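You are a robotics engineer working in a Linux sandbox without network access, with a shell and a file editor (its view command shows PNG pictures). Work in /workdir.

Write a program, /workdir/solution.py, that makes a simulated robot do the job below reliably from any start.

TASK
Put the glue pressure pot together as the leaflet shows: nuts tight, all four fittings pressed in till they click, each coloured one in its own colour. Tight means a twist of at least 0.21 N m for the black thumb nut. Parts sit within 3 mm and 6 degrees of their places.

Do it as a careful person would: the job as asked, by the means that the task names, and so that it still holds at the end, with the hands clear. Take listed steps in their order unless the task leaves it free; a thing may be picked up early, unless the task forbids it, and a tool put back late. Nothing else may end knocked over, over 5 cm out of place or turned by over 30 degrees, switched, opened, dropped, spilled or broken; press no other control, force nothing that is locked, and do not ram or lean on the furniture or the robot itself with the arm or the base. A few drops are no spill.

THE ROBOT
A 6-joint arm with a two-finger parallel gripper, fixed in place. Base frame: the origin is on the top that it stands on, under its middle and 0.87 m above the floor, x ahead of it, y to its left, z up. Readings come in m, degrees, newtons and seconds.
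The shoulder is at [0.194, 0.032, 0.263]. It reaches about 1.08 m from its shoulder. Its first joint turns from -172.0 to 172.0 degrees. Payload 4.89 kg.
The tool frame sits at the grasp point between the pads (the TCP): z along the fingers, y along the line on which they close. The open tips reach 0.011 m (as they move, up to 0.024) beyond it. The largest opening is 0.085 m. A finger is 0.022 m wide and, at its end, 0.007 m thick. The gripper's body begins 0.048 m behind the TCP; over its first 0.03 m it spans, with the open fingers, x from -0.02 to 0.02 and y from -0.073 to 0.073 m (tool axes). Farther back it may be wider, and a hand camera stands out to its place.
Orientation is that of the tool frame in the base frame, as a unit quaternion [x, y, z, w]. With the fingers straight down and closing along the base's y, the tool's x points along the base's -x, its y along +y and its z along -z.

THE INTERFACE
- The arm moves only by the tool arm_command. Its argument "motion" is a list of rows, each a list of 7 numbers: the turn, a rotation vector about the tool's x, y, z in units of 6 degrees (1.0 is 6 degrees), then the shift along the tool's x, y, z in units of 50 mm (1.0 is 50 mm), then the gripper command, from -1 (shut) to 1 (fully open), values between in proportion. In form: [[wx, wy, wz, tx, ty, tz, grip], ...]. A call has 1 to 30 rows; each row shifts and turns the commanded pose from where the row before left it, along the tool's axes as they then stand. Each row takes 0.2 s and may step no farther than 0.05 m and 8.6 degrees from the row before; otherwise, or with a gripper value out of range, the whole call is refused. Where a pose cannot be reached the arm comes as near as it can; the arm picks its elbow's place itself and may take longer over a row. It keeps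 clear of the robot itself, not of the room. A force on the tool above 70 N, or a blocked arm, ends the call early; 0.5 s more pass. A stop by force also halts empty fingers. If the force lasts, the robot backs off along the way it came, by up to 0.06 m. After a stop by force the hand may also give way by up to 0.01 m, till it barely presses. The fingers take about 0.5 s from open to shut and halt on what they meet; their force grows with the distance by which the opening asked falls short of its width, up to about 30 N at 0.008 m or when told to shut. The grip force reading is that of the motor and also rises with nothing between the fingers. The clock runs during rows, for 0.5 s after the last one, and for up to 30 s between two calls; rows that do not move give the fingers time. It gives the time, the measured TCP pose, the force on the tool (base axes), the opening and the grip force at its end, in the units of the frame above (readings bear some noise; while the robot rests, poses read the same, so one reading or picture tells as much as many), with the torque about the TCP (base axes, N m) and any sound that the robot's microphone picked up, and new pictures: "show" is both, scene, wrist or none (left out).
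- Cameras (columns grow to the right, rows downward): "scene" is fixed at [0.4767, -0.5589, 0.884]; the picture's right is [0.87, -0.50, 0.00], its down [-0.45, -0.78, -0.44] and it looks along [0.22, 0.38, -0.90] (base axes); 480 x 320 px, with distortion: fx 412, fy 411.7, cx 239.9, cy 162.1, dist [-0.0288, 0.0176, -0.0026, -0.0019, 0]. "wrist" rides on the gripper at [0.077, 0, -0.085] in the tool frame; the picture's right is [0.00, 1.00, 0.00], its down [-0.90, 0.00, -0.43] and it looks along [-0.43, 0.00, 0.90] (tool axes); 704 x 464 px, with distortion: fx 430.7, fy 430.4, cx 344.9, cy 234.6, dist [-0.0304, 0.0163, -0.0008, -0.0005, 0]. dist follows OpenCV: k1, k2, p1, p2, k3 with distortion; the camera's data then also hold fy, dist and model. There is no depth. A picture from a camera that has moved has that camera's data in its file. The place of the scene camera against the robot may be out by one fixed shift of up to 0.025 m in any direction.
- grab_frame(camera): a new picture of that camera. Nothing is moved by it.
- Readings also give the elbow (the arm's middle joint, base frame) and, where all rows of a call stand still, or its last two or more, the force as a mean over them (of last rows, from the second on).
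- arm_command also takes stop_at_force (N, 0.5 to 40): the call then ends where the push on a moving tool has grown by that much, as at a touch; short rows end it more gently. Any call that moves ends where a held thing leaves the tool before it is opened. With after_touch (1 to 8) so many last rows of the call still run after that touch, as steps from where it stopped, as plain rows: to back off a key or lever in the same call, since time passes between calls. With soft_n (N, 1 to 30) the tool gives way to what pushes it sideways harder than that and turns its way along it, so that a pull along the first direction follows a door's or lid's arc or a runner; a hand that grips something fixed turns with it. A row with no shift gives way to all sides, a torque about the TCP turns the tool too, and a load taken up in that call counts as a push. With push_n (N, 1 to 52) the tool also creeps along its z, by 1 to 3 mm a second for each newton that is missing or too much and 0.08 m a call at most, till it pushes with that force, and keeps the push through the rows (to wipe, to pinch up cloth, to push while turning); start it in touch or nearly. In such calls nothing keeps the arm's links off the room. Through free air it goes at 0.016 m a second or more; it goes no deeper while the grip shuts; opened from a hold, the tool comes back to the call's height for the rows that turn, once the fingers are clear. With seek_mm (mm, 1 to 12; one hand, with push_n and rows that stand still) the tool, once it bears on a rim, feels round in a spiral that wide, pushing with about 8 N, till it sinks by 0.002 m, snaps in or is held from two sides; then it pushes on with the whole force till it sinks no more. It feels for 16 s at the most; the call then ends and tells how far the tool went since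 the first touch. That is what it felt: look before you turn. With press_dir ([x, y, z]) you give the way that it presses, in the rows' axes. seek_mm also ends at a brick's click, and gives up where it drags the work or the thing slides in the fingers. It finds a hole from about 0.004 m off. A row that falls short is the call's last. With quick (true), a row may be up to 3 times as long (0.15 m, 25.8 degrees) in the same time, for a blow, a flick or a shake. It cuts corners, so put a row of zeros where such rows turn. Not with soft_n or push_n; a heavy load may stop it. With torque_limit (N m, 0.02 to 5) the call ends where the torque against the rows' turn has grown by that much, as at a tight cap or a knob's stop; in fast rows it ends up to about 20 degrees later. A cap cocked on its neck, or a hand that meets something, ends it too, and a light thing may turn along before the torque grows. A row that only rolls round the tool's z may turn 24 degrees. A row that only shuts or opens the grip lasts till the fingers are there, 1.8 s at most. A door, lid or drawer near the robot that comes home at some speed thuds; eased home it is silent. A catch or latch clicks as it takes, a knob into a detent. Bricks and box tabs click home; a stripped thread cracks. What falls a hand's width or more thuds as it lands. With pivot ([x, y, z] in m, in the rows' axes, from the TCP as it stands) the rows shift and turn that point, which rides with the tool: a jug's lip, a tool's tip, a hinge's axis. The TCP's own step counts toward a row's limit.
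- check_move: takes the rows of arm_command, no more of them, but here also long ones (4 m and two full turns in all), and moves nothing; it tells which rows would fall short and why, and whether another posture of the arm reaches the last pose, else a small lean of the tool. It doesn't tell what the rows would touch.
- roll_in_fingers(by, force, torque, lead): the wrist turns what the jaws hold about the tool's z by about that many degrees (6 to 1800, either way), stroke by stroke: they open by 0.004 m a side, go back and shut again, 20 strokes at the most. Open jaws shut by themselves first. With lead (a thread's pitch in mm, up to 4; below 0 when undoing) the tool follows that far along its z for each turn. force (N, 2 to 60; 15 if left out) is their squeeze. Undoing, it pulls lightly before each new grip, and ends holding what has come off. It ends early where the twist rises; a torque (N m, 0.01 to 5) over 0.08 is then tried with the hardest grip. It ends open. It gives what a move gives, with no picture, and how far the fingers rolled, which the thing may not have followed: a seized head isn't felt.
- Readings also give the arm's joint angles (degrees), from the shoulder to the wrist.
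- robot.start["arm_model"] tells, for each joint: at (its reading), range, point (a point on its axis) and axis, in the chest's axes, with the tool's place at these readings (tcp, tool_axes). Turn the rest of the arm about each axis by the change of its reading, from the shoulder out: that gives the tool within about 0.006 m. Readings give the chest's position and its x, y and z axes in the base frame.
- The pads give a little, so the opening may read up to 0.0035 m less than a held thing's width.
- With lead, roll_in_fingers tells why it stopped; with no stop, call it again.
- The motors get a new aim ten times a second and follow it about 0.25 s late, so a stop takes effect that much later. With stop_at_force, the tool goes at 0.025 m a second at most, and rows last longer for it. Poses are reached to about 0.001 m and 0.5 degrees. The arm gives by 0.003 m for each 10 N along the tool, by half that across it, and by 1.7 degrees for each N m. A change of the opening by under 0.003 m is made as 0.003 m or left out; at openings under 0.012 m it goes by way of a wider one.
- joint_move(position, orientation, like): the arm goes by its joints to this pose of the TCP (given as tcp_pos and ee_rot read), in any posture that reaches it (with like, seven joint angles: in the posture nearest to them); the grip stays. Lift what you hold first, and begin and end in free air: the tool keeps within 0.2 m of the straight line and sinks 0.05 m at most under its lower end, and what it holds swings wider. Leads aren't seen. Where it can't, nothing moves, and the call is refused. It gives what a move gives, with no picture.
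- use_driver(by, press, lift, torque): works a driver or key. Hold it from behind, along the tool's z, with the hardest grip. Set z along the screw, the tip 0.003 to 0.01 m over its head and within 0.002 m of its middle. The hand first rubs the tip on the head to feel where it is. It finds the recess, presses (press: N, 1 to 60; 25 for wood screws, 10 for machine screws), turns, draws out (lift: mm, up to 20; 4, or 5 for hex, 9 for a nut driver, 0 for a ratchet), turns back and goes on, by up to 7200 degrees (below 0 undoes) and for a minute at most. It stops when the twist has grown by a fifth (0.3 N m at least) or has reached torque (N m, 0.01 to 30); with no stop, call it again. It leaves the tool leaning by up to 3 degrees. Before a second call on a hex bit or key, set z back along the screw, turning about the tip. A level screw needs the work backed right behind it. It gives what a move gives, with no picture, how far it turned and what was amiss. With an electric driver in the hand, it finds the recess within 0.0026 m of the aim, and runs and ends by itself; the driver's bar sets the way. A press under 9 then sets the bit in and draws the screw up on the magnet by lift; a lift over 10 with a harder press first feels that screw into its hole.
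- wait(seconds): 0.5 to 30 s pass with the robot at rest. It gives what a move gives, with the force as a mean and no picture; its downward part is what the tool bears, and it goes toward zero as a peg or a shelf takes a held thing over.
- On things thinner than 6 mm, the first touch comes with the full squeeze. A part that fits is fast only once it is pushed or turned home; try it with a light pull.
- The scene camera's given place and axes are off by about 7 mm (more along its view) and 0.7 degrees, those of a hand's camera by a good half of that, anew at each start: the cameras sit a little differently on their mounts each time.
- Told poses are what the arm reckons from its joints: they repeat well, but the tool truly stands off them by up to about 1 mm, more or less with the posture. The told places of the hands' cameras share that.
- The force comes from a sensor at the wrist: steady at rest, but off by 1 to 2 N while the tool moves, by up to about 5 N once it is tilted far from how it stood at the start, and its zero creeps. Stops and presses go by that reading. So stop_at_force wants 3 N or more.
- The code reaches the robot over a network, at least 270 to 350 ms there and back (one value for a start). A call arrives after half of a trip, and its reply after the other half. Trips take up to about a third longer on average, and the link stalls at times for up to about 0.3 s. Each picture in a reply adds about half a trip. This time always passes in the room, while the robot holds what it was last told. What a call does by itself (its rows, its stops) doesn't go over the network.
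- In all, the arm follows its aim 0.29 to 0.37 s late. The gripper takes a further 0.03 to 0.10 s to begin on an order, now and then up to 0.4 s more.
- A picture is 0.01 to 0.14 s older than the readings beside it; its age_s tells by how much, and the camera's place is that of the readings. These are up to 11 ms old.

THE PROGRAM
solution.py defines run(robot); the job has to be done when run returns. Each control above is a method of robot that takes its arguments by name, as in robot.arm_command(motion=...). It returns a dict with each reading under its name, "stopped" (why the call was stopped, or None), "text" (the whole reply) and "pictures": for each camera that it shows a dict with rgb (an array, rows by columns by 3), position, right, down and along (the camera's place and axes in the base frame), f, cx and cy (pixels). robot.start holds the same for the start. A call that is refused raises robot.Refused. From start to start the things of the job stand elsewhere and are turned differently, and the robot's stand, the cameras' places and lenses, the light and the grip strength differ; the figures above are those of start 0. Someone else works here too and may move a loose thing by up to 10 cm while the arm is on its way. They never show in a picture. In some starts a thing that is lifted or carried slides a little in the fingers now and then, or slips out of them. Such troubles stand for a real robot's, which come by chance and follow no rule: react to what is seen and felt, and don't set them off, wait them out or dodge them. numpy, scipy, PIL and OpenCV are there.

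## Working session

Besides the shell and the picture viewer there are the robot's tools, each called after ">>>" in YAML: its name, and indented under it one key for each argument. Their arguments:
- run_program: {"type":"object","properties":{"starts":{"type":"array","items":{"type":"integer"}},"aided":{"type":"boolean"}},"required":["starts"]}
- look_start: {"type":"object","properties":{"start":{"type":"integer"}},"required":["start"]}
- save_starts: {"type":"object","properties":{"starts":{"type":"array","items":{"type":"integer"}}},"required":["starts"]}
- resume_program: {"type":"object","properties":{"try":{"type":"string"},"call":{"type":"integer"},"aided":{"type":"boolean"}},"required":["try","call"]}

Start 0 reads:
t: 0.0
tcp_pos: [0.2762, -0.3326, 0.178]
ee_rot: [0.0, 1.0, 0.0, 0.0]
wrist_force: [0.0, 0.0, 0.0]
wrist_torque: [0.0, 0.0, 0.0]
gripper_width: 0.0852
grasp_force: 0.1
joint angles: [-76.7, -1.7, 0.0, 134.8, 133.1, 90.0, -76.7]
elbow: [0.064, 0.014, 0.6881]
chest position: [0.0, -0.0001, 0.2629]
chest axes: [[1.0, 0.0002, 0.0], [-0.0002, 1.0, 0.0], [0.0, 0.0, 1.0]]
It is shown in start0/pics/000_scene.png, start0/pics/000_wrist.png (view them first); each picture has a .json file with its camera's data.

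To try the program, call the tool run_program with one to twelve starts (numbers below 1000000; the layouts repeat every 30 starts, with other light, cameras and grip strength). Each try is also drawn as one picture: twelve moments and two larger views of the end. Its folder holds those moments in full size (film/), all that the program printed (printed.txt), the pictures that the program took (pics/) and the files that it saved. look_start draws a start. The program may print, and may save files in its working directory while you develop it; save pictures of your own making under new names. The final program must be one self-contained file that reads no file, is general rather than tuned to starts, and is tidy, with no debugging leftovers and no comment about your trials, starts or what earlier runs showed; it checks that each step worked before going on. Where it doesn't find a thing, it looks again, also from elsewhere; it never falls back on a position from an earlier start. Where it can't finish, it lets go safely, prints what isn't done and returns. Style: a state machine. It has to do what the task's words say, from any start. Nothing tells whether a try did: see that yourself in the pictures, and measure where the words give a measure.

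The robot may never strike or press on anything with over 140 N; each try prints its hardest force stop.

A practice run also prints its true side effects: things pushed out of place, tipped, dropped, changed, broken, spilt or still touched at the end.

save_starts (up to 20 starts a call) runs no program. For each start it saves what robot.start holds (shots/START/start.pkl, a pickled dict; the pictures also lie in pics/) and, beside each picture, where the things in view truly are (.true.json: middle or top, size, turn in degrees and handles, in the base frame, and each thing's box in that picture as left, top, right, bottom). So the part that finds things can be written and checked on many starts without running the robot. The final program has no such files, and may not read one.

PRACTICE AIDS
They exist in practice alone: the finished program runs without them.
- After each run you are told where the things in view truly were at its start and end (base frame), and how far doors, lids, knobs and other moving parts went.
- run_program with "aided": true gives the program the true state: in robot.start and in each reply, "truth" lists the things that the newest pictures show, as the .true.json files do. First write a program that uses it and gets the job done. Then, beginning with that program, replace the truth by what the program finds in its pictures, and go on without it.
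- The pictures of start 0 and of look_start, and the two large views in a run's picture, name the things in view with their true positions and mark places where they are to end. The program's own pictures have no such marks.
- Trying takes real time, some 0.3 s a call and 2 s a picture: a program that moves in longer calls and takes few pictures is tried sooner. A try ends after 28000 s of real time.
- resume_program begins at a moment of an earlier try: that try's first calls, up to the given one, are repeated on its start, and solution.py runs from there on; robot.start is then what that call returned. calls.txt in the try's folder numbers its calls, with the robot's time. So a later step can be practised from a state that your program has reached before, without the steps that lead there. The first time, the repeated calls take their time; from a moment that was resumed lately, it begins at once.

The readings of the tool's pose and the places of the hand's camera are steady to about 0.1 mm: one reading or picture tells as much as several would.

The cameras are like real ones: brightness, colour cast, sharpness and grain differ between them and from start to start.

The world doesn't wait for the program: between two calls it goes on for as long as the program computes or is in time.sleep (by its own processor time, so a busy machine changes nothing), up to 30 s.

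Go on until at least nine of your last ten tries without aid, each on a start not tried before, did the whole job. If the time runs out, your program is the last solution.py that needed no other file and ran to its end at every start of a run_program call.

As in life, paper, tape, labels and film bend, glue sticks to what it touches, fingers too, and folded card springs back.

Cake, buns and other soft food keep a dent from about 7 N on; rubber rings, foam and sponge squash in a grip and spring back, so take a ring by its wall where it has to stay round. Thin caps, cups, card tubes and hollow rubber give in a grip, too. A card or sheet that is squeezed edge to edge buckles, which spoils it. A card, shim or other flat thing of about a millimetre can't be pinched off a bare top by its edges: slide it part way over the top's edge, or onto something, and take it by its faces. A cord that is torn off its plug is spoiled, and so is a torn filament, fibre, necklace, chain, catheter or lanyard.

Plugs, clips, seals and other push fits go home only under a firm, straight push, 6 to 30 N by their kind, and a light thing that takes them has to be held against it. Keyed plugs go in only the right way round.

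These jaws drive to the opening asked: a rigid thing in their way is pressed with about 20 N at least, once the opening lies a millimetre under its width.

```bash
cd /workdir; ls -laR . | head -50; cat start0/pics/*.json; nproc; free -g; python3 -c "import cv2, scipy, numpy; print(cv2.__version__, scipy.__version__, numpy.__version__)"; pip list 2>/dev/null
```

```text
.:
total 16
drwxr-xr-x  4 agent agent 4096 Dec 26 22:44 .
drwxr-xr-x 22 root  root  4096 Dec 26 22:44 ..
drwxr-xr-x  2 agent agent 4096 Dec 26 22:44 pics
drwxr-xr-x  3 agent agent 4096 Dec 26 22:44 start0

./pics:
total 8
drwxr-xr-x 2 agent agent 4096 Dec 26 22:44 .
drwxr-xr-x 4 agent agent 4096 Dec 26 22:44 ..

./start0:
total 12
drwxr-xr-x 3 agent agent 4096 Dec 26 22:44 .
drwxr-xr-x 4 agent agent 4096 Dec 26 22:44 ..
drwxr-xr-x 2 agent agent 4096 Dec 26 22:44 pics

./start0/pics:
total 584
drwxr-xr-x 2 agent agent   4096 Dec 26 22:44 .
drwxr-xr-x 3 agent agent   4096 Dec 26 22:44 ..
-rw-r--r-- 1 agent agent    278 Jan  1  1970 000_scene.json
-rw-r--r-- 1 agent agent 219370 Jan  1  1970 000_scene.png
-rw-r--r-- 1 agent agent    276 Jan  1  1970 000_wrist.json
-rw-r--r-- 1 agent agent 358876 Jan  1  1970 000_wrist.png
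{"position": [0.4767, -0.5589, 0.884], "right": [0.8652, -0.5015, 0.0], "down": [-0.4503, -0.7768, -0.4403], "along": [0.2208, 0.3809, -0.8979], "f": 412.0, "cx": 239.9, "cy": 162.1, "fy": 411.7, "dist": [-0.0288, 0.0176, -0.0026, -0.0019, 0], "model": "radial", "age_s": 0.033}{"position": [0.1995, -0.3329, 0.2626], "right": [-0.0001, 1.0, 0.0001], "down": [0.9029, 0.0001, 0.4299], "along": [0.4299, 0.0001, -0.9029], "f": 430.7, "cx": 344.9, "cy": 234.6, "fy": 430.4, "dist": [-0.0304, 0.0163, -0.0008, -0.0005, 0], "model": "radial", "age_s": 0.031}2
               total        used        free      shared  buff/cache   available
Mem:               3           0           3           0           0           3
Swap:              0           0           0
4.12.0 1.16.1 2.3.5
```

View /workdir/start0/pics/000_scene.png

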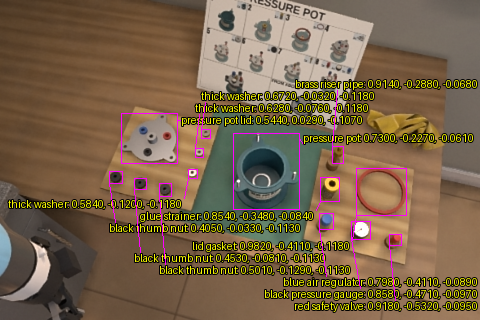

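View /workdir/start0/pics/000_wrist.png

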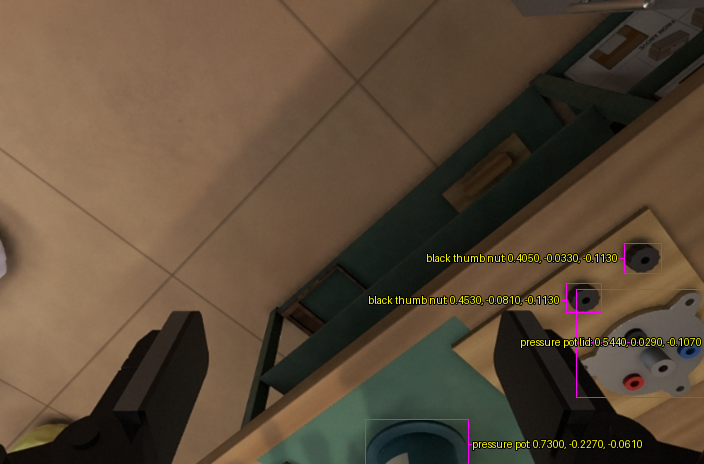

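>>> save_starts:
  starts: [0,1,2,3,4,5,6,7,8,9,10,11,12,13,14,15,16,17,18,19]

```text
shots/0: start.pkl, pics/000_scene.true.json, pics/000_wrist.true.json
shots/1: start.pkl, pics/000_scene.true.json, pics/000_wrist.true.json
shots/2: start.pkl, pics/000_scene.true.json, pics/000_wrist.true.json
shots/3: start.pkl, pics/000_scene.true.json, pics/000_wrist.true.json
shots/4: start.pkl, pics/000_scene.true.json, pics/000_wrist.true.json
shots/5: start.pkl, pics/000_scene.true.json, pics/000_wrist.true.json
shots/6: start.pkl, pics/000_scene.true.json, pics/000_wrist.true.json
shots/7: start.pkl, pics/000_scene.true.json, pics/000_wrist.true.json
shots/8: start.pkl, pics/000_scene.true.json, pics/000_wrist.true.json
shots/9: start.pkl, pics/000_scene.true.json, pics/000_wrist.true.json
shots/10: start.pkl, pics/000_scene.true.json, pics/000_wrist.true.json
shots/11: start.pkl, pics/000_scene.true.json, pics/000_wrist.true.json
shots/12: start.pkl, pics/000_scene.true.json, pics/000_wrist.true.json
shots/13: start.pkl, pics/000_scene.true.json, pics/000_wrist.true.json
shots/14: start.pkl, pics/000_scene.true.json, pics/000_wrist.true.json
shots/15: start.pkl, pics/000_scene.true.json, pics/000_wrist.true.json
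shots/16: start.pkl, pics/000_scene.true.json, pics/000_wrist.true.json
shots/17: start.pkl, pics/000_scene.true.json, pics/000_wrist.true.json
shots/18: start.pkl, pics/000_scene.true.json, pics/000_wrist.true.json
shots/19: start.pkl, pics/000_scene.true.json, pics/000_wrist.true.json
```

>>> look_start:
  start: 1

```text
t: 0.0
tcp_pos: [0.559, 0.2631, 0.1918]
ee_rot: [0.0, 1.0, 0.0, 0.0]
wrist_force: [0.0, 0.0, 0.0]
wrist_torque: [0.0, 0.0, 0.0]
gripper_width: 0.0851
grasp_force: 0.1
joint angles: [14.1, 18.2, 0.0, 108.3, 126.5, 90.0, 14.1]
elbow: [0.187, 0.0391, 0.6669]
chest position: [-0.0002, -0.0, 0.2631]
chest axes: [[1.0, 0.0, 0.0], [0.0, 1.0, 0.0], [0.0, 0.0, 1.0]]
pictures: runs/002_start1/pics/000_scene.png, runs/002_start1/pics/000_wrist.png
```

```bash
cd /workdir; ls shots/0 shots/0/pics; cat shots/0/pics/000_scene.true.json; echo; cat shots/0/pics/000_wrist.true.json; python3 -c "
import pickle
d=pickle.load(open('shots/0/start.pkl','rb'))
for k,v in d.items():
    if k!='pictures': print(k,':',v)
for k,v in d['pictures'].items():
    print(k,{a:(b.shape if a=='rgb' else b) for a,b in v.items()})
"
```

```text
shots/0:
pics
start.pkl

shots/0/pics:
000_scene.json
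000_scene.png
000_scene.true.json
000_wrist.json
000_wrist.png
000_wrist.true.json
{"time_s": 0.0, "things": [{"name": "pressure pot", "centre": [0.73, -0.227, -0.061], "size": [0.157, 0.158, 0.137], "yaw": -21.0, "tilt": 0, "foot_top_z": [-0.13, 0.007], "box": [233, 133, 299, 209]}, {"name": "glue strainer", "centre": [0.854, -0.348, -0.084], "size": [0.036, 0.036, 0.076], "yaw": -45.0, "tilt": 0, "foot_top_z": [-0.122, -0.046], "box": [320, 177, 339, 201]}, {"name": "lid gasket", "centre": [0.982, -0.411, -0.118], "size": [0.127, 0.127, 0.008], "yaw": -45.0, "tilt": 0, "foot_top_z": [-0.122, -0.114], "box": [356, 168, 406, 215]}, {"name": "pressure pot lid", "centre": [0.544, 0.029, -0.107], "size": [0.156, 0.152, 0.03], "yaw": -45.0, "tilt": 0, "foot_top_z": [-0.122, -0.092], "box": [121, 113, 177, 163]}, {"name": "thick washer", "centre": [0.584, -0.12, -0.118], "size": [0.022, 0.022, 0.008], "yaw": -45.0, "tilt": 0, "foot_top_z": [-0.122, -0.114], "box": [188, 169, 197, 178]}, {"name": "thick washer", "centre": [0.628, -0.076, -0.118], "size": [0.022, 0.022, 0.008], "yaw": -45.0, "tilt": 0, "foot_top_z": [-0.122, -0.114], "box": [195, 148, 203, 157]}, {"name": "thick washer", "centre": [0.672, -0.032, -0.118], "size": [0.022, 0.022, 0.008], "yaw": -45.0, "tilt": 0, "foot_top_z": [-0.122, -0.114], "box": [201, 129, 210, 138]}, {"name": "black thumb nut", "centre": [0.405, -0.033, -0.113], "size": [0.03, 0.03, 0.017], "yaw": -45.0, "tilt": 0, "foot_top_z": [-0.122, -0.105], "box": [109, 171, 122, 183]}, {"name": "black thumb nut", "centre": [0.453, -0.081, -0.113], "size": [0.03, 0.03, 0.017], "yaw": -45.0, "tilt": 0, "foot_top_z": [-0.122, -0.105], "box": [134, 178, 146, 189]}, {"name": "black thumb nut", "centre": [0.501, -0.129, -0.113], "size": [0.03, 0.03, 0.017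], "yaw": -45.0, "tilt": 0, "foot_top_z": [-0.122, -0.105], "box": [159, 183, 171, 196]}, {"name": "blue air regulator", "centre": [0.798, -0.411, -0.089], "size": [0.026, 0.026, 0.059], "yaw": -45.0, "tilt": 0, "foot_top_z": [-0.119, -0.06], "box": [319, 213, 333, 229]}, {"name": "black pressure gauge", "centre": [0.858, -0.471, -0.097], "size": [0.04, 0.04, 0.043], "yaw": -45.0, "tilt": 0, "foot_top_z": [-0.119, -0.076], "box": [351, 221, 370, 239]}, {"name": "red safety valve", "centre": [0.918, -0.532, -0.095], "size": [0.018, 0.02, 0.047], "yaw": -45.0, "tilt": 0, "foot_top_z": [-0.119, -0.072], "box": [389, 234, 401, 245]}, {"name": "brass riser pipe", "centre": [0.914, -0.288, -0.068], "size": [0.021, 0.024, 0.107], "yaw": -45.0, "tilt": 0, "foot_top_z": [-0.122, -0.015], "box": [332, 146, 343, 163]}]}
{"time_s": 0.0, "things": [{"name": "pressure pot", "centre": [0.73, -0.227, -0.061], "size": [0.157, 0.158, 0.137], "yaw": -21.0, "tilt": 0, "foot_top_z": [-0.13, 0.007], "box": [365, 419, 468, 472]}, {"name": "glue strainer", "centre": [0.854, -0.348, -0.084], "size": [0.036, 0.036, 0.076], "yaw": -45.0, "tilt": 0, "foot_top_z": [-0.122, -0.046]}, {"name": "lid gasket", "centre": [0.982, -0.411, -0.118], "size": [0.127, 0.127, 0.008], "yaw": -45.0, "tilt": 0, "foot_top_z": [-0.122, -0.114]}, {"name": "pressure pot lid", "centre": [0.544, 0.029, -0.107], "size": [0.156, 0.152, 0.03], "yaw": -45.0, "tilt": 0, "foot_top_z": [-0.122, -0.092], "box": [576, 289, 706, 397]}, {"name": "thick washer", "centre": [0.584, -0.12, -0.118], "size": [0.022, 0.022, 0.008], "yaw": -45.0, "tilt": 0, "foot_top_z": [-0.122, -0.114]}, {"name": "thick washer", "centre": [0.628, -0.076, -0.118], "size": [0.022, 0.022, 0.008], "yaw": -45.0, "tilt": 0, "foot_top_z": [-0.122, -0.114]}, {"name":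 "thick washer", "centre": [0.672, -0.032, -0.118], "size": [0.022, 0.022, 0.008], "yaw": -45.0, "tilt": 0, "foot_top_z": [-0.122, -0.114]}, {"name": "black thumb nut", "centre": [0.405, -0.033, -0.113], "size": [0.03, 0.03, 0.017], "yaw": -45.0, "tilt": 0, "foot_top_z": [-0.122, -0.105], "box": [624, 243, 661, 273]}, {"name": "black thumb nut", "centre": [0.453, -0.081, -0.113], "size": [0.03, 0.03, 0.017], "yaw": -45.0, "tilt": 0, "foot_top_z": [-0.122, -0.105], "box": [566, 283, 601, 312]}, {"name": "black thumb nut", "centre": [0.501, -0.129, -0.113], "size": [0.03, 0.03, 0.017], "yaw": -45.0, "tilt": 0, "foot_top_z": [-0.122, -0.105]}, {"name": "blue air regulator", "centre": [0.798, -0.411, -0.089], "size": [0.026, 0.026, 0.059], "yaw": -45.0, "tilt": 0, "foot_top_z": [-0.119, -0.06]}, {"name": "black pressure gauge", "centre": [0.858, -0.471, -0.097], "size": [0.04, 0.04, 0.043], "yaw": -45.0, "tilt": 0, "foot_top_z": [-0.119, -0.076]}, {"name": "red safety valve", "centre": [0.918, -0.532, -0.095], "size": [0.018, 0.02, 0.047], "yaw": -45.0, "tilt": 0, "foot_top_z": [-0.119, -0.072]}, {"name": "brass riser pipe", "centre": [0.914, -0.288, -0.068], "size": [0.021, 0.024, 0.107], "yaw": -45.0, "tilt": 0, "foot_top_z": [-0.122, -0.015]}]}stopped : None
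text : t: 0.0
tcp_pos: [0.2762, -0.3326, 0.178]
ee_rot: [0.0, 1.0, 0.0, 0.0]
wrist_force: [0.0, 0.0, 0.0]
wrist_torque: [0.0, 0.0, 0.0]
gripper_width: 0.0852
grasp_force: 0.1
joint angles: [-76.7, -1.7, 0.0, 134.8, 133.1, 90.0, -76.7]
elbow: [0.064, 0.014, 0.6881]
chest position: [0.0, -0.0001, 0.2629]
chest axes: [[1.0, 0.0002, 0.0], [-0.0002, 1.0, 0.0], [0.0, 0.0, 1.0]]
t : 0.0
tcp_pos : [0.2762, -0.3326, 0.178]
ee_rot : [0.0, 1.0, 0.0, 0.0]
wrist_force : [0.0, 0.0, 0.0]
wrist_torque : [0.0, 0.0, 0.0]
gripper_width : 0.0852
grasp_force : 0.1
joint angles : [-76.7, -1.7, 0.0, 134.8, 133.1, 90.0, -76.7]
elbow : [0.064, 0.014, 0.6881]
chest position : [0.0, -0.0001, 0.2629]
chest axes : [[1.0, 0.0002, 0.0], [-0.0002, 1.0, 0.0], [0.0, 0.0, 1.0]]
arm_model : {'at': [-76.75, -1.73, 0.0, 134.84, 133.11, 90.0, -76.75], 'range': [[-170.0, 170.0], [-95.0, 112.0], [0.0, 0.0], [2.0, 164.0], [-66.0, 273.0], [-170.0, 170.0], [-175.0, 175.0]], 'point': [[0.06, 0.0, 0.0], [0.1943, 0.0316, 0.0], [0.1943, 0.0316, 0.0], [0.0639, 0.0141, 0.4248], [0.1295, -0.2645, 0.1569], [0.2531, -0.2354, 0.1569], [0.276, -0.3327, 0.057]], 'axis': [[0.0, 0.0, 1.0], [0.9734, 0.2293, 0.0], [0.0, 0.0, 0.0], [0.9734, 0.2293, 0.0], [-0.9734, -0.2293, 0.0], [-0.2293, 0.9734, 0.0], [0.0, -0.0001, -1.0]], 'slides': [False, False, False, False, False, False, False], 'tcp': [0.276, -0.3327, -0.0851], 'tool_axes': [[-1.0, 0.0, 0.0], [0.0, 1.0, -0.0001], [0.0, -0.0001, -1.0]]}
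scene {'position': array([ 0.4767, -0.5589,  0.884 ]), 'right': array([ 0.8652, -0.5015,  0.    ]), 'down': array([-0.4503, -0.7768, -0.4403]), 'along': array([ 0.2208,  0.3809, -0.8979]), 'f': 412.0, 'cx': 239.9, 'cy': 162.1, 'fy': 411.7, 'dist': array([-0.0288,  0.0176, -0.0026, -0.0019,  0.    ]), 'model': 'radial', 'age_s': 0.033, 'rgb': (320, 480, 3)}
wrist {'position': array([ 0.1995, -0.3329,  0.2626]), 'right': array([-1.e-04,  1.e+00,  1.e-04]), 'down': array([9.029e-01, 1.000e-04, 4.299e-01]), 'along': array([ 4.299e-01,  1.000e-04, -9.029e-01]), 'f': 430.7, 'cx': 344.9, 'cy': 234.6, 'fy': 430.4, 'dist': array([-0.0304,  0.0163, -0.0008, -0.0005,  0.    ]), 'model': 'radial', 'age_s': 0.031, 'rgb': (464, 704, 3)}
```

View /workdir/runs/002_start1/pics/000_scene.png

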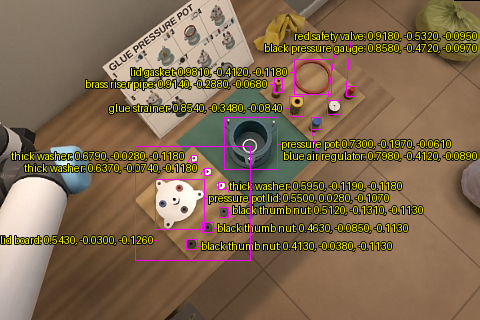

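```bash
cd /workdir; mkdir -p tmp; cat > mont.py <<'E'
import cv2, numpy as np, sys
def mont(files, cols, out, scale=1.0, labels=None):
    ims=[cv2.imread(f) if isinstance(f,str) else f for f in files]
    ims=[cv2.resize(i,None,fx=scale,fy=scale,interpolation=cv2.INTER_CUBIC if scale>1 else cv2.INTER_AREA) for i in ims]
    h=max(i.shape[0] for i in ims); w=max(i.shape[1] for i in ims)
    rows=(len(ims)+cols-1)//cols
    M=np.zeros((rows*h,cols*w,3),np.uint8)
    for k,i in enumerate(ims):
        i=i.copy()
        if labels: cv2.putText(i,str(labels[k]),(4,16),0,0.55,(0,255,255),1)
        M[k//cols*h:k//cols*h+i.shape[0],k%cols*w:k%cols*w+i.shape[1]]=i
    cv2.imwrite(out,M)
E
python3 -c "
from mont import *
mont([f'shots/{i}/pics/000_scene.png' for i in range(12)],3,'tmp/m1.png',labels=list(range(12)))
import json,pickle
for i in range(20):
    t=json.load(open(f'shots/{i}/pics/000_scene.true.json'))['things']
    d=pickle.load(open(f'shots/{i}/start.pkl','rb'))
    print(i,d['tcp_pos'],d['ee_rot'],d['pictures']['scene']['position'], d['pictures']['scene']['f'], d['pictures']['wrist']['f'])
    print('   ',[(x['name'].split()[-1],x['centre'][:2],x['yaw']) for x in t if x['name'] in('pressure pot','pressure pot lid','lid gasket','glue strainer')], t[0]['foot_top_z'], set(x['name'] for x in t)-set(x['name'] for x in json.load(open(f'shots/0/pics/000_scene.true.json'))['things']))
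"
```

```text
0 [0.2762, -0.3326, 0.178] [0.0, 1.0, 0.0, 0.0] [ 0.4767 -0.5589  0.884 ] 412.0 430.7
    [('pot', [0.73, -0.227], -21.0), ('strainer', [0.854, -0.348], -45.0), ('gasket', [0.982, -0.411], -45.0), ('lid', [0.544, 0.029], -45.0)] [-0.13, 0.007] set()
1 [0.559, 0.2631, 0.1918] [0.0, 1.0, 0.0, 0.0] [ 0.3951 -0.2004  0.9681] 353.4 430.7
    [('pot', [0.73, -0.197], -30.0), ('strainer', [0.854, -0.348], -45.0), ('gasket', [0.981, -0.412], -45.0), ('lid', [0.55, 0.028], -43.0)] [-0.13, 0.007] {'lid board'}
2 [0.4705, -0.256, 0.2231] [0.0, 1.0, 0.0, 0.0] [ 0.6348 -0.433   0.9242] 364.3 430.7
    [('pot', [0.77, -0.239], -48.0), ('strainer', [0.854, -0.348], -45.0), ('gasket', [0.982, -0.411], -45.0), ('lid', [0.539, 0.026], -42.0)] [-0.13, 0.007] {'lid board'}
3 [0.4201, -0.2186, 0.2032] [0.0, 1.0, 0.0, 0.0] [ 0.6154 -0.4958  0.9074] 393.1 430.7
    [('pot', [0.701, -0.216], -37.0), ('strainer', [0.854, -0.348], -45.0), ('gasket', [0.982, -0.411], -45.0), ('lid', [0.544, 0.029], -45.0)] [-0.13, 0.007] {'lid board'}
4 [0.3263, -0.3959, 0.1509] [0.001, 1.0, -0.001, 0.0] [ 0.5026 -0.4062  0.9334] 393.5 430.7
    [('pot', [0.712, -0.202], -34.0), ('strainer', [0.854, -0.349], -40.0), ('gasket', [0.986, -0.402], -40.0), ('lid', [0.544, 0.029], -45.0)] [-0.13, 0.007] set()
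5 [0.4564, 0.2035, 0.1488] [0.0, 1.0, 0.0, 0.0] [ 0.5582 -0.3702  0.9392] 410.4 430.7
    [('pot', [0.732, -0.19], -28.0), ('strainer', [0.854, -0.348], -45.0), ('gasket', [0.981, -0.412], -45.0), ('lid', [0.548, 0.026], -45.0)] [-0.13, 0.007] {'lid board'}
6 [0.4768, 0.218, 0.2204] [0.0, 1.0, 0.001, -0.001] [ 0.3853 -0.3321  0.9543] 390.7 430.7
    [('pot', [0.778, -0.232], -49.0), ('strainer', [0.854, -0.348], -45.0), ('gasket', [0.981, -0.412], -45.0), ('lid', [0.539, 0.034], -41.0)] [-0.13, 0.007] {'lid board'}
7 [0.5696, 0.1824, 0.1407] [0.0, 1.0, 0.001, 0.001] [ 0.4832 -0.5242  0.8694] 412.0 430.7
    [('pot', [0.706, -0.189], -41.0), ('strainer', [0.854, -0.348], -45.0), ('gasket', [0.981, -0.412], -45.0), ('lid', [0.538, 0.028], -43.0)] [-0.13, 0.007] {'lid board'}
8 [0.3232, -0.5091, 0.2229] [0.0, 1.0, 0.0, 0.0] [ 0.5206 -0.5129  0.9399] 412.0 430.7
    [('pot', [0.697, -0.24], -28.0), ('strainer', [0.859, -0.336], -42.0), ('gasket', [0.99, -0.393], -42.0), ('lid', [0.543, 0.034], -45.0)] [-0.13, 0.007] set()
9 [0.4114, 0.2209, 0.1802] [0.0, 1.0, 0.0, -0.001] [ 0.4817 -0.5326  0.9036] 412.0 430.7
    [('pot', [0.735, -0.231], -38.0), ('strainer', [0.854, -0.348], -45.0), ('gasket', [0.981, -0.412], -45.0), ('lid', [0.544, 0.028], -45.0)] [-0.13, 0.007] {'lid board'}
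10 [0.6004, 0.2094, 0.1807] [0.0, 1.0, 0.0, 0.0] [ 0.5712 -0.3925  0.9587] 412.0 430.7
    [('pot', [0.744, -0.258], -37.0), ('strainer', [0.854, -0.348], -45.0), ('gasket', [0.982, -0.411], -45.0), ('lid', [0.544, 0.035], -45.0)] [-0.13, 0.007] {'lid board', 'pressure pot leaflet'}
11 [0.6098, 0.1966, 0.2162] [0.0, 1.0, 0.0, 0.0] [ 0.3952 -0.4386  0.904 ] 371.0 430.7
    [('pot', [0.693, -0.233], -22.0), ('strainer', [0.858, -0.342], -43.0), ('gasket', [0.987, -0.401], -43.0), ('lid', [0.53, 0.026], -41.0)] [-0.13, 0.007] {'lid board'}
12 [0.4914, 0.271, 0.1802] [0.0, 1.0, 0.0, 0.0] [ 0.7427 -0.8274  0.7722] 347.0 430.7
    [('pot', [0.749, -0.207], -34.0), ('strainer', [0.854, -0.348], -45.0), ('gasket', [0.982, -0.411], -45.0), ('lid', [0.539, 0.031], -39.0)] [-0.13, 0.007] {'lid board'}
13 [0.4457, -0.4014, 0.2137] [0.0, 1.0, 0.001, 0.0] [ 0.5578 -0.3567  0.9154] 382.1 430.7
    [('pot', [0.721, -0.252], -48.0), ('strainer', [0.854, -0.348], -45.0), ('gasket', [0.982, -0.411], -45.0), ('lid', [0.545, 0.027], -42.0)] [-0.13, 0.007] set()
14 [0.5205, -0.3518, 0.2371] [0.0, 1.0, 0.0, 0.0] [ 0.5392 -0.3601  0.9263] 412.0 430.7
    [('pot', [0.758, -0.217], -64.0), ('strainer', [0.854, -0.348], -45.0), ('gasket', [0.982, -0.411], -45.0), ('lid', [0.544, 0.029], -45.0)] [-0.13, 0.007] set()
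15 [0.4371, -0.3837, 0.149] [0.0, 1.0, 0.0, 0.0] [ 0.4924 -0.3701  0.9327] 412.0 430.7
    [('pot', [0.705, -0.227], -55.0), ('strainer', [0.853, -0.351], -40.0), ('gasket', [0.985, -0.405], -40.0), ('lid', [0.541, 0.035], -45.0)] [-0.13, 0.007] set()
16 [0.4295, -0.3125, 0.2089] [0.0, 1.0, 0.0, 0.0] [ 0.6194 -0.8731  0.7101] 365.1 430.7
    [('pot', [0.724, -0.218], -41.0), ('strainer', [0.833, -0.374], -45.0), ('gasket', [0.961, -0.436], -45.0), ('lid', [0.544, 0.029], -45.0)] [-0.13, 0.007] set()
17 [0.4744, 0.0874, 0.1984] [0.0, 1.0, 0.0, 0.0] [ 0.4426 -0.303   0.8986] 333.0 430.7
    [('pot', [0.73, -0.27], -39.0), ('strainer', [0.854, -0.348], -45.0), ('gasket', [0.982, -0.411], -45.0), ('lid', [0.544, 0.029], -45.0)] [-0.13, 0.007] {'lid board'}
18 [0.5838, -0.1744, 0.2465] [0.0, 1.0, 0.0, 0.0] [ 0.7158 -0.6151  0.8821] 361.3 430.7
    [('pot', [0.724, -0.247], -24.0), ('strainer', [0.851, -0.354], -46.0), ('gasket', [0.977, -0.419], -46.0), ('lid', [0.544, 0.029], -45.0)] [-0.13, 0.007] {'lid board'}
19 [0.4136, -0.387, 0.1733] [-0.001, 1.0, -0.001, 0.001] [ 0.6418 -0.4913  0.9089] 386.6 430.7
    [('pot', [0.744, -0.222], -22.0), ('strainer', [0.854, -0.348], -45.0), ('gasket', [0.982, -0.411], -45.0), ('lid', [0.532, 0.028], -40.0)] [-0.13, 0.007] set()
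```

View /workdir/tmp/m1.png

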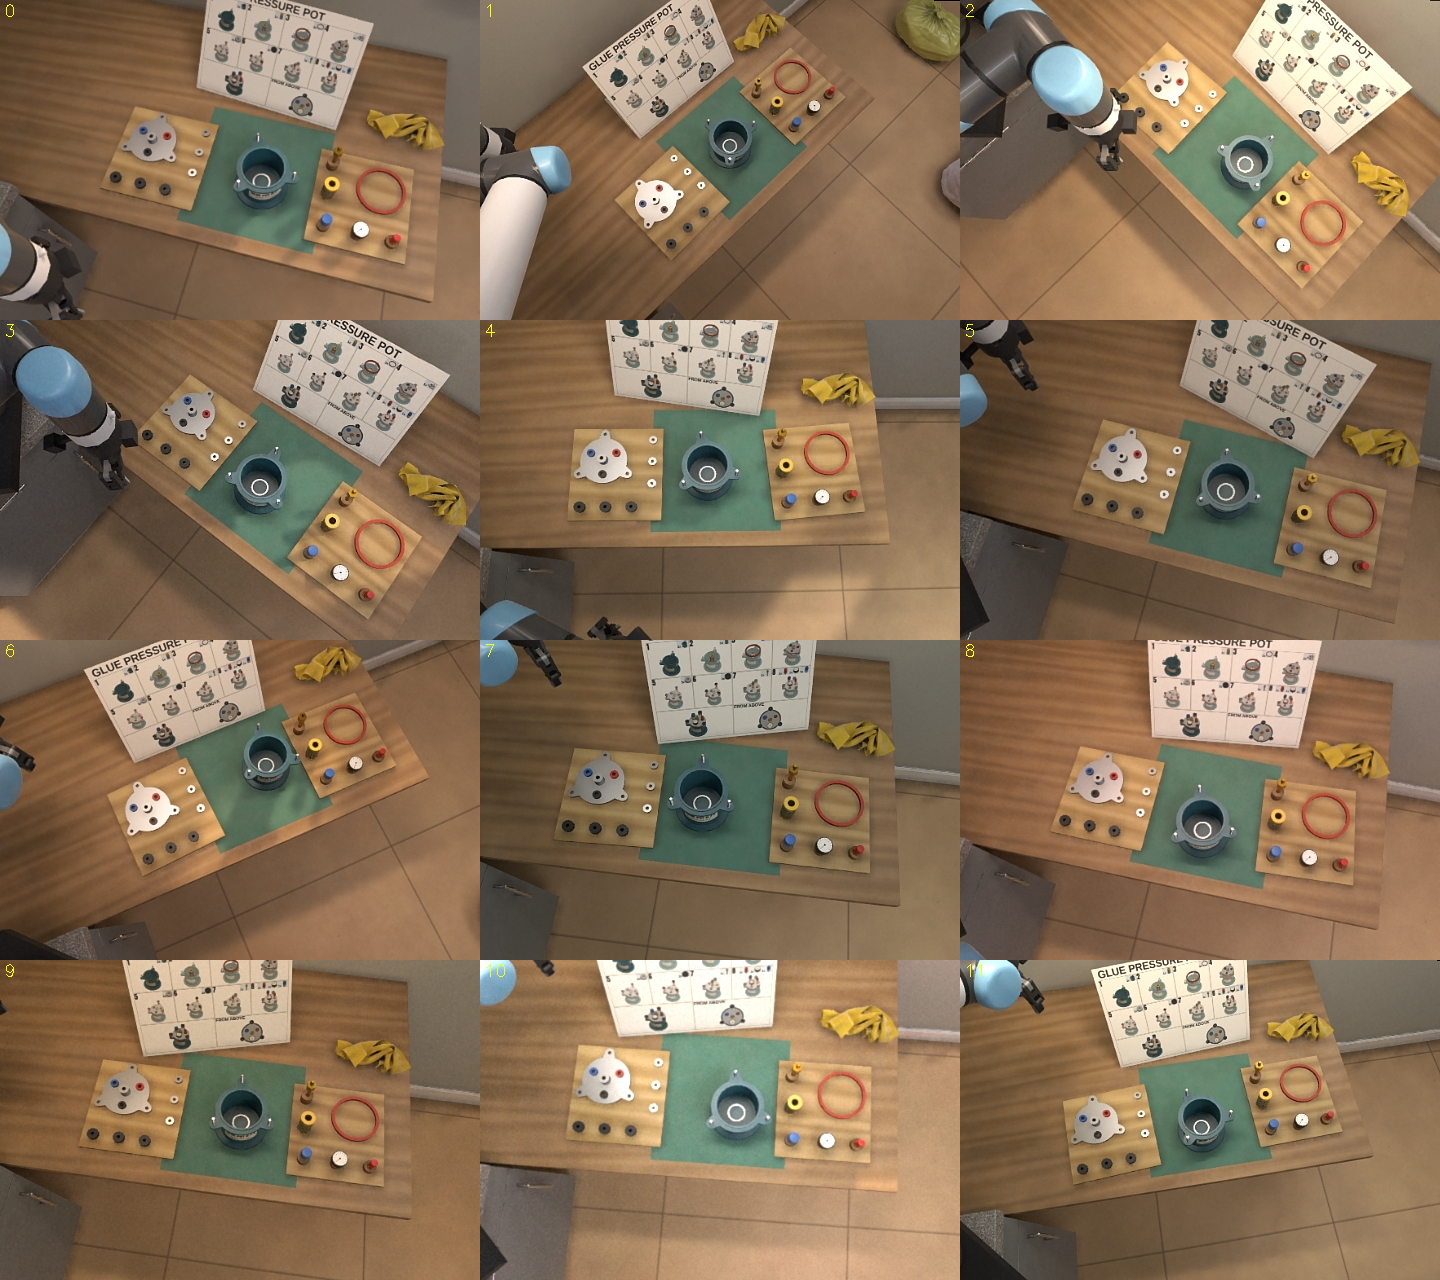

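```bash
cd /workdir; python3 -c "
import json
for i in (10,1):
  t=json.load(open(f'shots/{i}/pics/000_scene.true.json'))['things']
  for x in t: print(x)
import glob
names=set()
for f in glob.glob('shots/*/pics/*.true.json'):
  for x in json.load(open(f))['things']: names.add(x['name'])
print(names)
"; ls runs runs/*
```

```text
{'name': 'pressure pot', 'centre': [0.744, -0.258, -0.061], 'size': [0.157, 0.158, 0.137], 'yaw': -37.0, 'tilt': 0, 'foot_top_z': [-0.13, 0.007], 'box': [226, 110, 291, 180]}
{'name': 'glue strainer', 'centre': [0.854, -0.348, -0.084], 'size': [0.036, 0.036, 0.076], 'yaw': -45.0, 'tilt': 0, 'foot_top_z': [-0.122, -0.046], 'box': [304, 135, 322, 155]}
{'name': 'lid gasket', 'centre': [0.982, -0.411, -0.118], 'size': [0.127, 0.127, 0.008], 'yaw': -45.0, 'tilt': 0, 'foot_top_z': [-0.122, -0.114], 'box': [338, 112, 386, 159]}
{'name': 'pressure pot lid', 'centre': [0.544, 0.035, -0.107], 'size': [0.156, 0.152, 0.03], 'yaw': -45.0, 'tilt': 0, 'foot_top_z': [-0.122, -0.092], 'box': [95, 89, 155, 144]}
{'name': 'thick washer', 'centre': [0.583, -0.114, -0.118], 'size': [0.022, 0.022, 0.008], 'yaw': -45.0, 'tilt': 0, 'foot_top_z': [-0.122, -0.114], 'box': [170, 144, 178, 152]}
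{'name': 'thick washer', 'centre': [0.627, -0.07, -0.118], 'size': [0.022, 0.022, 0.008], 'yaw': -45.0, 'tilt': 0, 'foot_top_z': [-0.122, -0.114], 'box': [172, 121, 180, 129]}
{'name': 'thick washer', 'centre': [0.671, -0.027, -0.118], 'size': [0.022, 0.022, 0.008], 'yaw': -45.0, 'tilt': 0, 'foot_top_z': [-0.122, -0.114], 'box': [174, 98, 183, 107]}
{'name': 'black thumb nut', 'centre': [0.405, -0.026, -0.113], 'size': [0.03, 0.03, 0.017], 'yaw': -45.0, 'tilt': 0, 'foot_top_z': [-0.122, -0.105], 'box': [92, 160, 105, 173]}
{'name': 'black thumb nut', 'centre': [0.453, -0.074, -0.113], 'size': [0.03, 0.03, 0.017], 'yaw': -45.0, 'tilt': 0, 'foot_top_z': [-0.122, -0.105], 'box': [118, 163, 130, 174]}
{'name': 'black thumb nut', 'centre': [0.5, -0.123, -0.113], 'size': [0.03, 0.03, 0.017], 'yaw': -45.0, 'tilt': 0, 'foot_top_z': [-0.122, -0.105], 'box': [144, 164, 157, 177]}
{'name': 'blue air regulator', 'centre': [0.798, -0.411, -0.089], 'size': [0.026, 0.026, 0.059], 'yaw': -45.0, 'tilt': 0, 'foot_top_z': [-0.119, -0.06], 'box': [307, 172, 320, 184]}
{'name': 'black pressure gauge', 'centre': [0.858, -0.471, -0.097], 'size': [0.04, 0.04, 0.043], 'yaw': -45.0, 'tilt': 0, 'foot_top_z': [-0.119, -0.076], 'box': [338, 173, 355, 189]}
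{'name': 'red safety valve', 'centre': [0.918, -0.532, -0.095], 'size': [0.018, 0.02, 0.047], 'yaw': -45.0, 'tilt': 0, 'foot_top_z': [-0.119, -0.072], 'box': [374, 179, 385, 188]}
{'name': 'brass riser pipe', 'centre': [0.914, -0.288, -0.068], 'size': [0.021, 0.024, 0.107], 'yaw': -45.0, 'tilt': 0, 'foot_top_z': [-0.122, -0.015], 'box': [311, 103, 321, 116]}
{'name': 'pressure pot leaflet', 'centre': [0.863, 0.055, 0.003], 'size': [0.42, 0.193, 0.265], 'yaw': -37.0, 'tilt': 0, 'foot_top_z': [-0.13, 0.135], 'box': [117, -1, 297, 77]}
{'name': 'lid board', 'centre': [0.536, -0.023, -0.126], 'size': [0.25, 0.26, 0.008], 'yaw': -45.0, 'tilt': 0, 'foot_top_z': [-0.13, -0.122], 'box': [85, 84, 190, 187]}
{'name': 'pressure pot', 'centre': [0.73, -0.197, -0.061], 'size': [0.157, 0.158, 0.137], 'yaw': -30.0, 'tilt': 0, 'foot_top_z': [-0.13, 0.007], 'box': [224, 117, 277, 169]}
{'name': 'glue strainer', 'centre': [0.854, -0.348, -0.084], 'size': [0.036, 0.036, 0.076], 'yaw': -45.0, 'tilt': 0, 'foot_top_z': [-0.122, -0.046], 'box': [289, 96, 303, 116]}
{'name': 'lid gasket', 'centre': [0.981, -0.412, -0.118], 'size': [0.127, 0.127, 0.008], 'yaw': -45.0, 'tilt': 0, 'foot_top_z': [-0.122, -0.114], 'box': [294, 59, 331, 94]}
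{'name': 'pressure pot lid', 'centre': [0.55, 0.028, -0.107], 'size': [0.156, 0.152, 0.03], 'yaw': -43.0, 'tilt': 0, 'foot_top_z': [-0.122, -0.092], 'box': [155, 179, 204, 229]}
{'name': 'thick washer', 'centre': [0.595, -0.119, -0.118], 'size': [0.022, 0.022, 0.008], 'yaw': -43.0, 'tilt': 0, 'foot_top_z': [-0.122, -0.114], 'box': [218, 182, 225, 189]}
{'name': 'thick washer', 'centre': [0.637, -0.074, -0.118], 'size': [0.022, 0.022, 0.008], 'yaw': -43.0, 'tilt': 0, 'foot_top_z': [-0.122, -0.114], 'box': [204, 168, 211, 175]}
{'name': 'thick washer', 'centre': [0.679, -0.028, -0.118], 'size': [0.022, 0.022, 0.008], 'yaw': -43.0, 'tilt': 0, 'foot_top_z': [-0.122, -0.114], 'box': [191, 155, 197, 162]}
{'name': 'black thumb nut', 'centre': [0.413, -0.038, -0.113], 'size': [0.03, 0.03, 0.017], 'yaw': -43.0, 'tilt': 0, 'foot_top_z': [-0.122, -0.105], 'box': [186, 239, 197, 249]}
{'name': 'black thumb nut', 'centre': [0.463, -0.085, -0.113], 'size': [0.03, 0.03, 0.017], 'yaw': -43.0, 'tilt': 0, 'foot_top_z': [-0.122, -0.105], 'box': [202, 222, 213, 232]}
{'name': 'black thumb nut', 'centre': [0.512, -0.131, -0.113], 'size': [0.03, 0.03, 0.017], 'yaw': -43.0, 'tilt': 0, 'foot_top_z': [-0.122, -0.105], 'box': [219, 207, 228, 217]}
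{'name': 'blue air regulator', 'centre': [0.798, -0.412, -0.089], 'size': [0.026, 0.026, 0.059], 'yaw': -45.0, 'tilt': 0, 'foot_top_z': [-0.119, -0.06], 'box': [311, 117, 321, 129]}
{'name': 'black pressure gauge', 'centre': [0.858, -0.472, -0.097], 'size': [0.04, 0.04, 0.043], 'yaw': -45.0, 'tilt': 0, 'foot_top_z': [-0.119, -0.076], 'box': [327, 100, 341, 114]}
{'name': 'red safety valve', 'centre': [0.918, -0.532, -0.095], 'size': [0.018, 0.02, 0.047], 'yaw': -45.0, 'tilt': 0, 'foot_top_z': [-0.119, -0.072], 'box': [346, 86, 355, 96]}
{'name': 'brass riser pipe', 'centre': [0.914, -0.288, -0.068], 'size': [0.021, 0.024, 0.107], 'yaw': -45.0, 'tilt': 0, 'foot_top_z': [-0.122, -0.015], 'box': [274, 78, 282, 92]}
{'name': 'lid board', 'centre': [0.543, -0.03, -0.126], 'size': [0.25, 0.26, 0.008], 'yaw': -43.0, 'tilt': 0, 'foot_top_z': [-0.13, -0.122], 'box': [135, 146, 250, 260]}
{'brass riser pipe', 'pressure pot lid', 'blue air regulator', 'glue strainer', 'red safety valve', 'pressure pot leaflet', 'black pressure gauge', 'black thumb nut', 'lid gasket', 'thick washer', 'lid board', 'pressure pot'}
runs:
002_start1

runs/002_start1:
pics
```

>>> save_starts:
  starts: [20,21,22,23,24,25,26,27,28,29,30,31,32,33,34,35,36,37,38,39]

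```text
shots/20: start.pkl, pics/000_scene.true.json, pics/000_wrist.true.json
shots/21: start.pkl, pics/000_scene.true.json, pics/000_wrist.true.json
shots/22: start.pkl, pics/000_scene.true.json, pics/000_wrist.true.json
shots/23: start.pkl, pics/000_scene.true.json, pics/000_wrist.true.json
shots/24: start.pkl, pics/000_scene.true.json, pics/000_wrist.true.json
shots/25: start.pkl, pics/000_scene.true.json, pics/000_wrist.true.json
shots/26: start.pkl, pics/000_scene.true.json, pics/000_wrist.true.json
shots/27: start.pkl, pics/000_scene.true.json, pics/000_wrist.true.json
shots/28: start.pkl, pics/000_scene.true.json, pics/000_wrist.true.json
shots/29: start.pkl, pics/000_scene.true.json, pics/000_wrist.true.json
shots/30: start.pkl, pics/000_scene.true.json, pics/000_wrist.true.json
shots/31: start.pkl, pics/000_scene.true.json, pics/000_wrist.true.json
shots/32: start.pkl, pics/000_scene.true.json, pics/000_wrist.true.json
shots/33: start.pkl, pics/000_scene.true.json, pics/000_wrist.true.json
shots/34: start.pkl, pics/000_scene.true.json, pics/000_wrist.true.json
shots/35: start.pkl, pics/000_scene.true.json, pics/000_wrist.true.json
shots/36: start.pkl, pics/000_scene.true.json, pics/000_wrist.true.json
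shots/37: start.pkl, pics/000_scene.true.json, pics/000_wrist.true.json
shots/38: start.pkl, pics/000_scene.true.json, pics/000_wrist.true.json
shots/39: start.pkl, pics/000_scene.true.json, pics/000_wrist.true.json
```

```bash
cd /workdir; python3 -c "
from mont import *
mont([f'shots/{i}/pics/000_scene.png' for i in range(12,30)],3,'tmp/m2.png',labels=list(range(12,30)),scale=0.9)
import json,pickle
for i in range(40):
    t=json.load(open(f'shots/{i}/pics/000_scene.true.json'))['things']
    d=pickle.load(open(f'shots/{i}/start.pkl','rb'))
    print(i,[(x['name'].split()[-1],x['centre'][:2],x['yaw']) for x in t if x['name'] in('pressure pot','pressure pot lid','lid gasket','glue strainer','pressure pot leaflet')], t[0]['foot_top_z'], d['joint angles'][0], d['chest position'])
"
```

```text
0 [('pot', [0.73, -0.227], -21.0), ('strainer', [0.854, -0.348], -45.0), ('gasket', [0.982, -0.411], -45.0), ('lid', [0.544, 0.029], -45.0)] [-0.13, 0.007] -76.7 [0.0, -0.0001, 0.2629]
1 [('pot', [0.73, -0.197], -30.0), ('strainer', [0.854, -0.348], -45.0), ('gasket', [0.981, -0.412], -45.0), ('lid', [0.55, 0.028], -43.0)] [-0.13, 0.007] 14.1 [-0.0002, -0.0, 0.2631]
2 [('pot', [0.77, -0.239], -48.0), ('strainer', [0.854, -0.348], -45.0), ('gasket', [0.982, -0.411], -45.0), ('lid', [0.539, 0.026], -42.0)] [-0.13, 0.007] -48.0 [-0.0001, -0.0001, 0.263]
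3 [('pot', [0.701, -0.216], -37.0), ('strainer', [0.854, -0.348], -45.0), ('gasket', [0.982, -0.411], -45.0), ('lid', [0.544, 0.029], -45.0)] [-0.13, 0.007] -49.8 [-0.0, -0.0, 0.2631]
4 [('pot', [0.712, -0.202], -34.0), ('strainer', [0.854, -0.349], -40.0), ('gasket', [0.986, -0.402], -40.0), ('lid', [0.544, 0.029], -45.0)] [-0.13, 0.007] -72.4 [-0.0001, -0.0, 0.2629]
5 [('pot', [0.732, -0.19], -28.0), ('strainer', [0.854, -0.348], -45.0), ('gasket', [0.981, -0.412], -45.0), ('lid', [0.548, 0.026], -45.0)] [-0.13, 0.007] 9.7 [0.0, 0.0001, 0.263]
6 [('pot', [0.778, -0.232], -49.0), ('strainer', [0.854, -0.348], -45.0), ('gasket', [0.981, -0.412], -45.0), ('lid', [0.539, 0.034], -41.0)] [-0.13, 0.007] 11.0 [-0.0001, 0.0003, 0.263]
7 [('pot', [0.706, -0.189], -41.0), ('strainer', [0.854, -0.348], -45.0), ('gasket', [0.981, -0.412], -45.0), ('lid', [0.538, 0.028], -43.0)] [-0.13, 0.007] 5.4 [-0.0001, 0.0001, 0.2629]
8 [('pot', [0.697, -0.24], -28.0), ('strainer', [0.859, -0.336], -42.0), ('gasket', [0.99, -0.393], -42.0), ('lid', [0.543, 0.034], -45.0)] [-0.13, 0.007] -76.2 [-0.0001, -0.0001, 0.2631]
9 [('pot', [0.735, -0.231], -38.0), ('strainer', [0.854, -0.348], -45.0), ('gasket', [0.981, -0.412], -45.0), ('lid', [0.544, 0.028], -45.0)] [-0.13, 0.007] 13.3 [-0.0001, 0.0, 0.2629]
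10 [('pot', [0.744, -0.258], -37.0), ('strainer', [0.854, -0.348], -45.0), ('gasket', [0.982, -0.411], -45.0), ('lid', [0.544, 0.035], -45.0), ('leaflet', [0.863, 0.055], -37.0)] [-0.13, 0.007] 7.8 [-0.0002, -0.0001, 0.2629]
11 [('pot', [0.693, -0.233], -22.0), ('strainer', [0.858, -0.342], -43.0), ('gasket', [0.987, -0.401], -43.0), ('lid', [0.53, 0.026], -41.0)] [-0.13, 0.007] 6.4 [0.0001, 0.0, 0.2631]
12 [('pot', [0.749, -0.207], -34.0), ('strainer', [0.854, -0.348], -45.0), ('gasket', [0.982, -0.411], -45.0), ('lid', [0.539, 0.031], -39.0)] [-0.13, 0.007] 16.9 [-0.0, 0.0004, 0.2631]
13 [('pot', [0.721, -0.252], -48.0), ('strainer', [0.854, -0.348], -45.0), ('gasket', [0.982, -0.411], -45.0), ('lid', [0.545, 0.027], -42.0)] [-0.13, 0.007] -60.1 [0.0001, -0.0, 0.2631]
14 [('pot', [0.758, -0.217], -64.0), ('strainer', [0.854, -0.348], -45.0), ('gasket', [0.982, -0.411], -45.0), ('lid', [0.544, 0.029], -45.0)] [-0.13, 0.007] -50.8 [0.0001, -0.0001, 0.2631]
15 [('pot', [0.705, -0.227], -55.0), ('strainer', [0.853, -0.351], -40.0), ('gasket', [0.985, -0.405], -40.0), ('lid', [0.541, 0.035], -45.0)] [-0.13, 0.007] -59.9 [0.0, -0.0, 0.2631]
16 [('pot', [0.724, -0.218], -41.0), ('strainer', [0.833, -0.374], -45.0), ('gasket', [0.961, -0.436], -45.0), ('lid', [0.544, 0.029], -45.0)] [-0.13, 0.007] -56.3 [-0.0001, -0.0, 0.2632]
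17 [('pot', [0.73, -0.27], -39.0), ('strainer', [0.854, -0.348], -45.0), ('gasket', [0.982, -0.411], -45.0), ('lid', [0.544, 0.029], -45.0)] [-0.13, 0.007] -6.5 [-0.0, -0.0003, 0.2631]
18 [('pot', [0.724, -0.247], -24.0), ('strainer', [0.851, -0.354], -46.0), ('gasket', [0.977, -0.419], -46.0), ('lid', [0.544, 0.029], -45.0)] [-0.13, 0.007] -32.5 [0.0001, -0.0, 0.2631]
19 [('pot', [0.744, -0.222], -22.0), ('strainer', [0.854, -0.348], -45.0), ('gasket', [0.982, -0.411], -45.0), ('lid', [0.532, 0.028], -40.0)] [-0.13, 0.007] -62.4 [-0.0001, -0.0001, 0.2629]
20 [('pot', [0.708, -0.225], -14.0), ('strainer', [0.854, -0.348], -45.0), ('gasket', [0.981, -0.412], -45.0), ('lid', [0.544, 0.028], -45.0)] [-0.13, 0.007] -50.6 [0.0002, 0.0, 0.263]
21 [('pot', [0.732, -0.198], -62.0), ('strainer', [0.854, -0.348], -45.0), ('gasket', [0.982, -0.411], -45.0), ('lid', [0.544, 0.029], -45.0)] [-0.13, 0.007] 11.5 [0.0001, 0.0001, 0.263]
22 [('pot', [0.711, -0.207], -58.0), ('strainer', [0.852, -0.348], -44.0), ('gasket', [0.981, -0.409], -44.0), ('lid', [0.544, 0.028], -45.0)] [-0.13, 0.007] -72.6 [0.0001, 0.0, 0.2631]
23 [('pot', [0.747, -0.218], -34.0), ('strainer', [0.848, -0.354], -43.0), ('gasket', [0.977, -0.413], -43.0), ('lid', [0.544, 0.029], -45.0)] [-0.13, 0.007] -36.7 [-0.0001, -0.0, 0.2631]
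24 [('pot', [0.738, -0.239], -26.0), ('strainer', [0.854, -0.348], -45.0), ('gasket', [0.982, -0.411], -45.0), ('lid', [0.549, 0.027], -44.0), ('leaflet', [0.868, 0.035], -41.0)] [-0.13, 0.007] -27.3 [-0.0002, 0.0001, 0.263]
25 [('pot', [0.733, -0.186], -42.0), ('strainer', [0.836, -0.372], -41.0), ('gasket', [0.968, -0.427], -41.0), ('lid', [0.544, 0.028], -45.0)] [-0.13, 0.007] 20.3 [-0.0002, 0.0, 0.2629]
26 [('pot', [0.774, -0.219], -49.0), ('strainer', [0.854, -0.348], -45.0), ('gasket', [0.982, -0.411], -45.0), ('lid', [0.544, 0.029], -45.0)] [-0.13, 0.007] -64.3 [0.0, 0.0001, 0.2632]
27 [('pot', [0.718, -0.259], -50.0), ('strainer', [0.854, -0.348], -45.0), ('gasket', [0.982, -0.411], -45.0), ('lid', [0.544, 0.029], -45.0), ('leaflet', [0.915, 0.039], -63.0)] [-0.13, 0.007] -5.7 [-0.0, -0.0001, 0.2631]
28 [('pot', [0.758, -0.249], -44.0), ('strainer', [0.849, -0.359], -45.0), ('gasket', [0.976, -0.423], -45.0), ('lid', [0.543, 0.028], -44.0)] [-0.13, 0.007] -14.1 [-0.0001, -0.0001, 0.263]
29 [('pot', [0.731, -0.215], -30.0), ('strainer', [0.835, -0.373], -38.0), ('gasket', [0.969, -0.421], -38.0), ('lid', [0.544, 0.028], -45.0), ('leaflet', [0.848, 0.07], -36.0)] [-0.13, 0.007] -0.1 [0.0001, -0.0001, 0.2633]
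30 [('pot', [0.73, -0.227], -21.0), ('strainer', [0.854, -0.348], -45.0), ('gasket', [0.981, -0.412], -45.0), ('lid', [0.544, 0.028], -45.0)] [-0.13, 0.007] 1.3 [0.0001, -0.0, 0.263]
31 [('pot', [0.73, -0.196], -30.0), ('strainer', [0.854, -0.348], -45.0), ('gasket', [0.982, -0.411], -45.0), ('lid', [0.55, 0.028], -43.0)] [-0.13, 0.007] -67.1 [0.0001, -0.0, 0.2631]
32 [('pot', [0.77, -0.239], -48.0), ('strainer', [0.854, -0.348], -45.0), ('gasket', [0.982, -0.411], -45.0), ('lid', [0.539, 0.026], -42.0)] [-0.13, 0.007] -45.6 [0.0001, 0.0, 0.2631]
33 [('pot', [0.701, -0.216], -37.0), ('strainer', [0.854, -0.348], -45.0), ('gasket', [0.982, -0.411], -45.0), ('lid', [0.544, 0.029], -45.0)] [-0.13, 0.007] -29.1 [-0.0001, -0.0001, 0.263]
34 [('pot', [0.712, -0.202], -34.0), ('strainer', [0.854, -0.35], -40.0), ('gasket', [0.986, -0.402], -40.0), ('lid', [0.544, 0.028], -45.0)] [-0.13, 0.007] -75.0 [0.0001, 0.0001, 0.2631]
35 [('pot', [0.732, -0.19], -28.0), ('strainer', [0.854, -0.348], -45.0), ('gasket', [0.982, -0.411], -45.0), ('lid', [0.548, 0.026], -45.0)] [-0.13, 0.007] -8.8 [0.0001, -0.0002, 0.263]
36 [('pot', [0.778, -0.232], -49.0), ('strainer', [0.854, -0.348], -45.0), ('gasket', [0.982, -0.411], -45.0), ('lid', [0.539, 0.034], -41.0)] [-0.13, 0.007] -57.4 [0.0, 0.0, 0.2629]
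37 [('pot', [0.706, -0.189], -40.0), ('strainer', [0.854, -0.348], -45.0), ('gasket', [0.982, -0.411], -45.0), ('lid', [0.538, 0.028], -43.0)] [-0.13, 0.007] 2.0 [-0.0001, 0.0001, 0.263]
38 [('pot', [0.697, -0.24], -28.0), ('strainer', [0.859, -0.336], -42.0), ('gasket', [0.99, -0.393], -42.0), ('lid', [0.543, 0.034], -45.0)] [-0.13, 0.007] -69.4 [-0.0001, -0.0, 0.263]
39 [('pot', [0.735, -0.231], -38.0), ('strainer', [0.854, -0.348], -45.0), ('gasket', [0.982, -0.411], -45.0), ('lid', [0.544, 0.029], -45.0)] [-0.13, 0.007] -74.9 [0.0, 0.0001, 0.2628]
```

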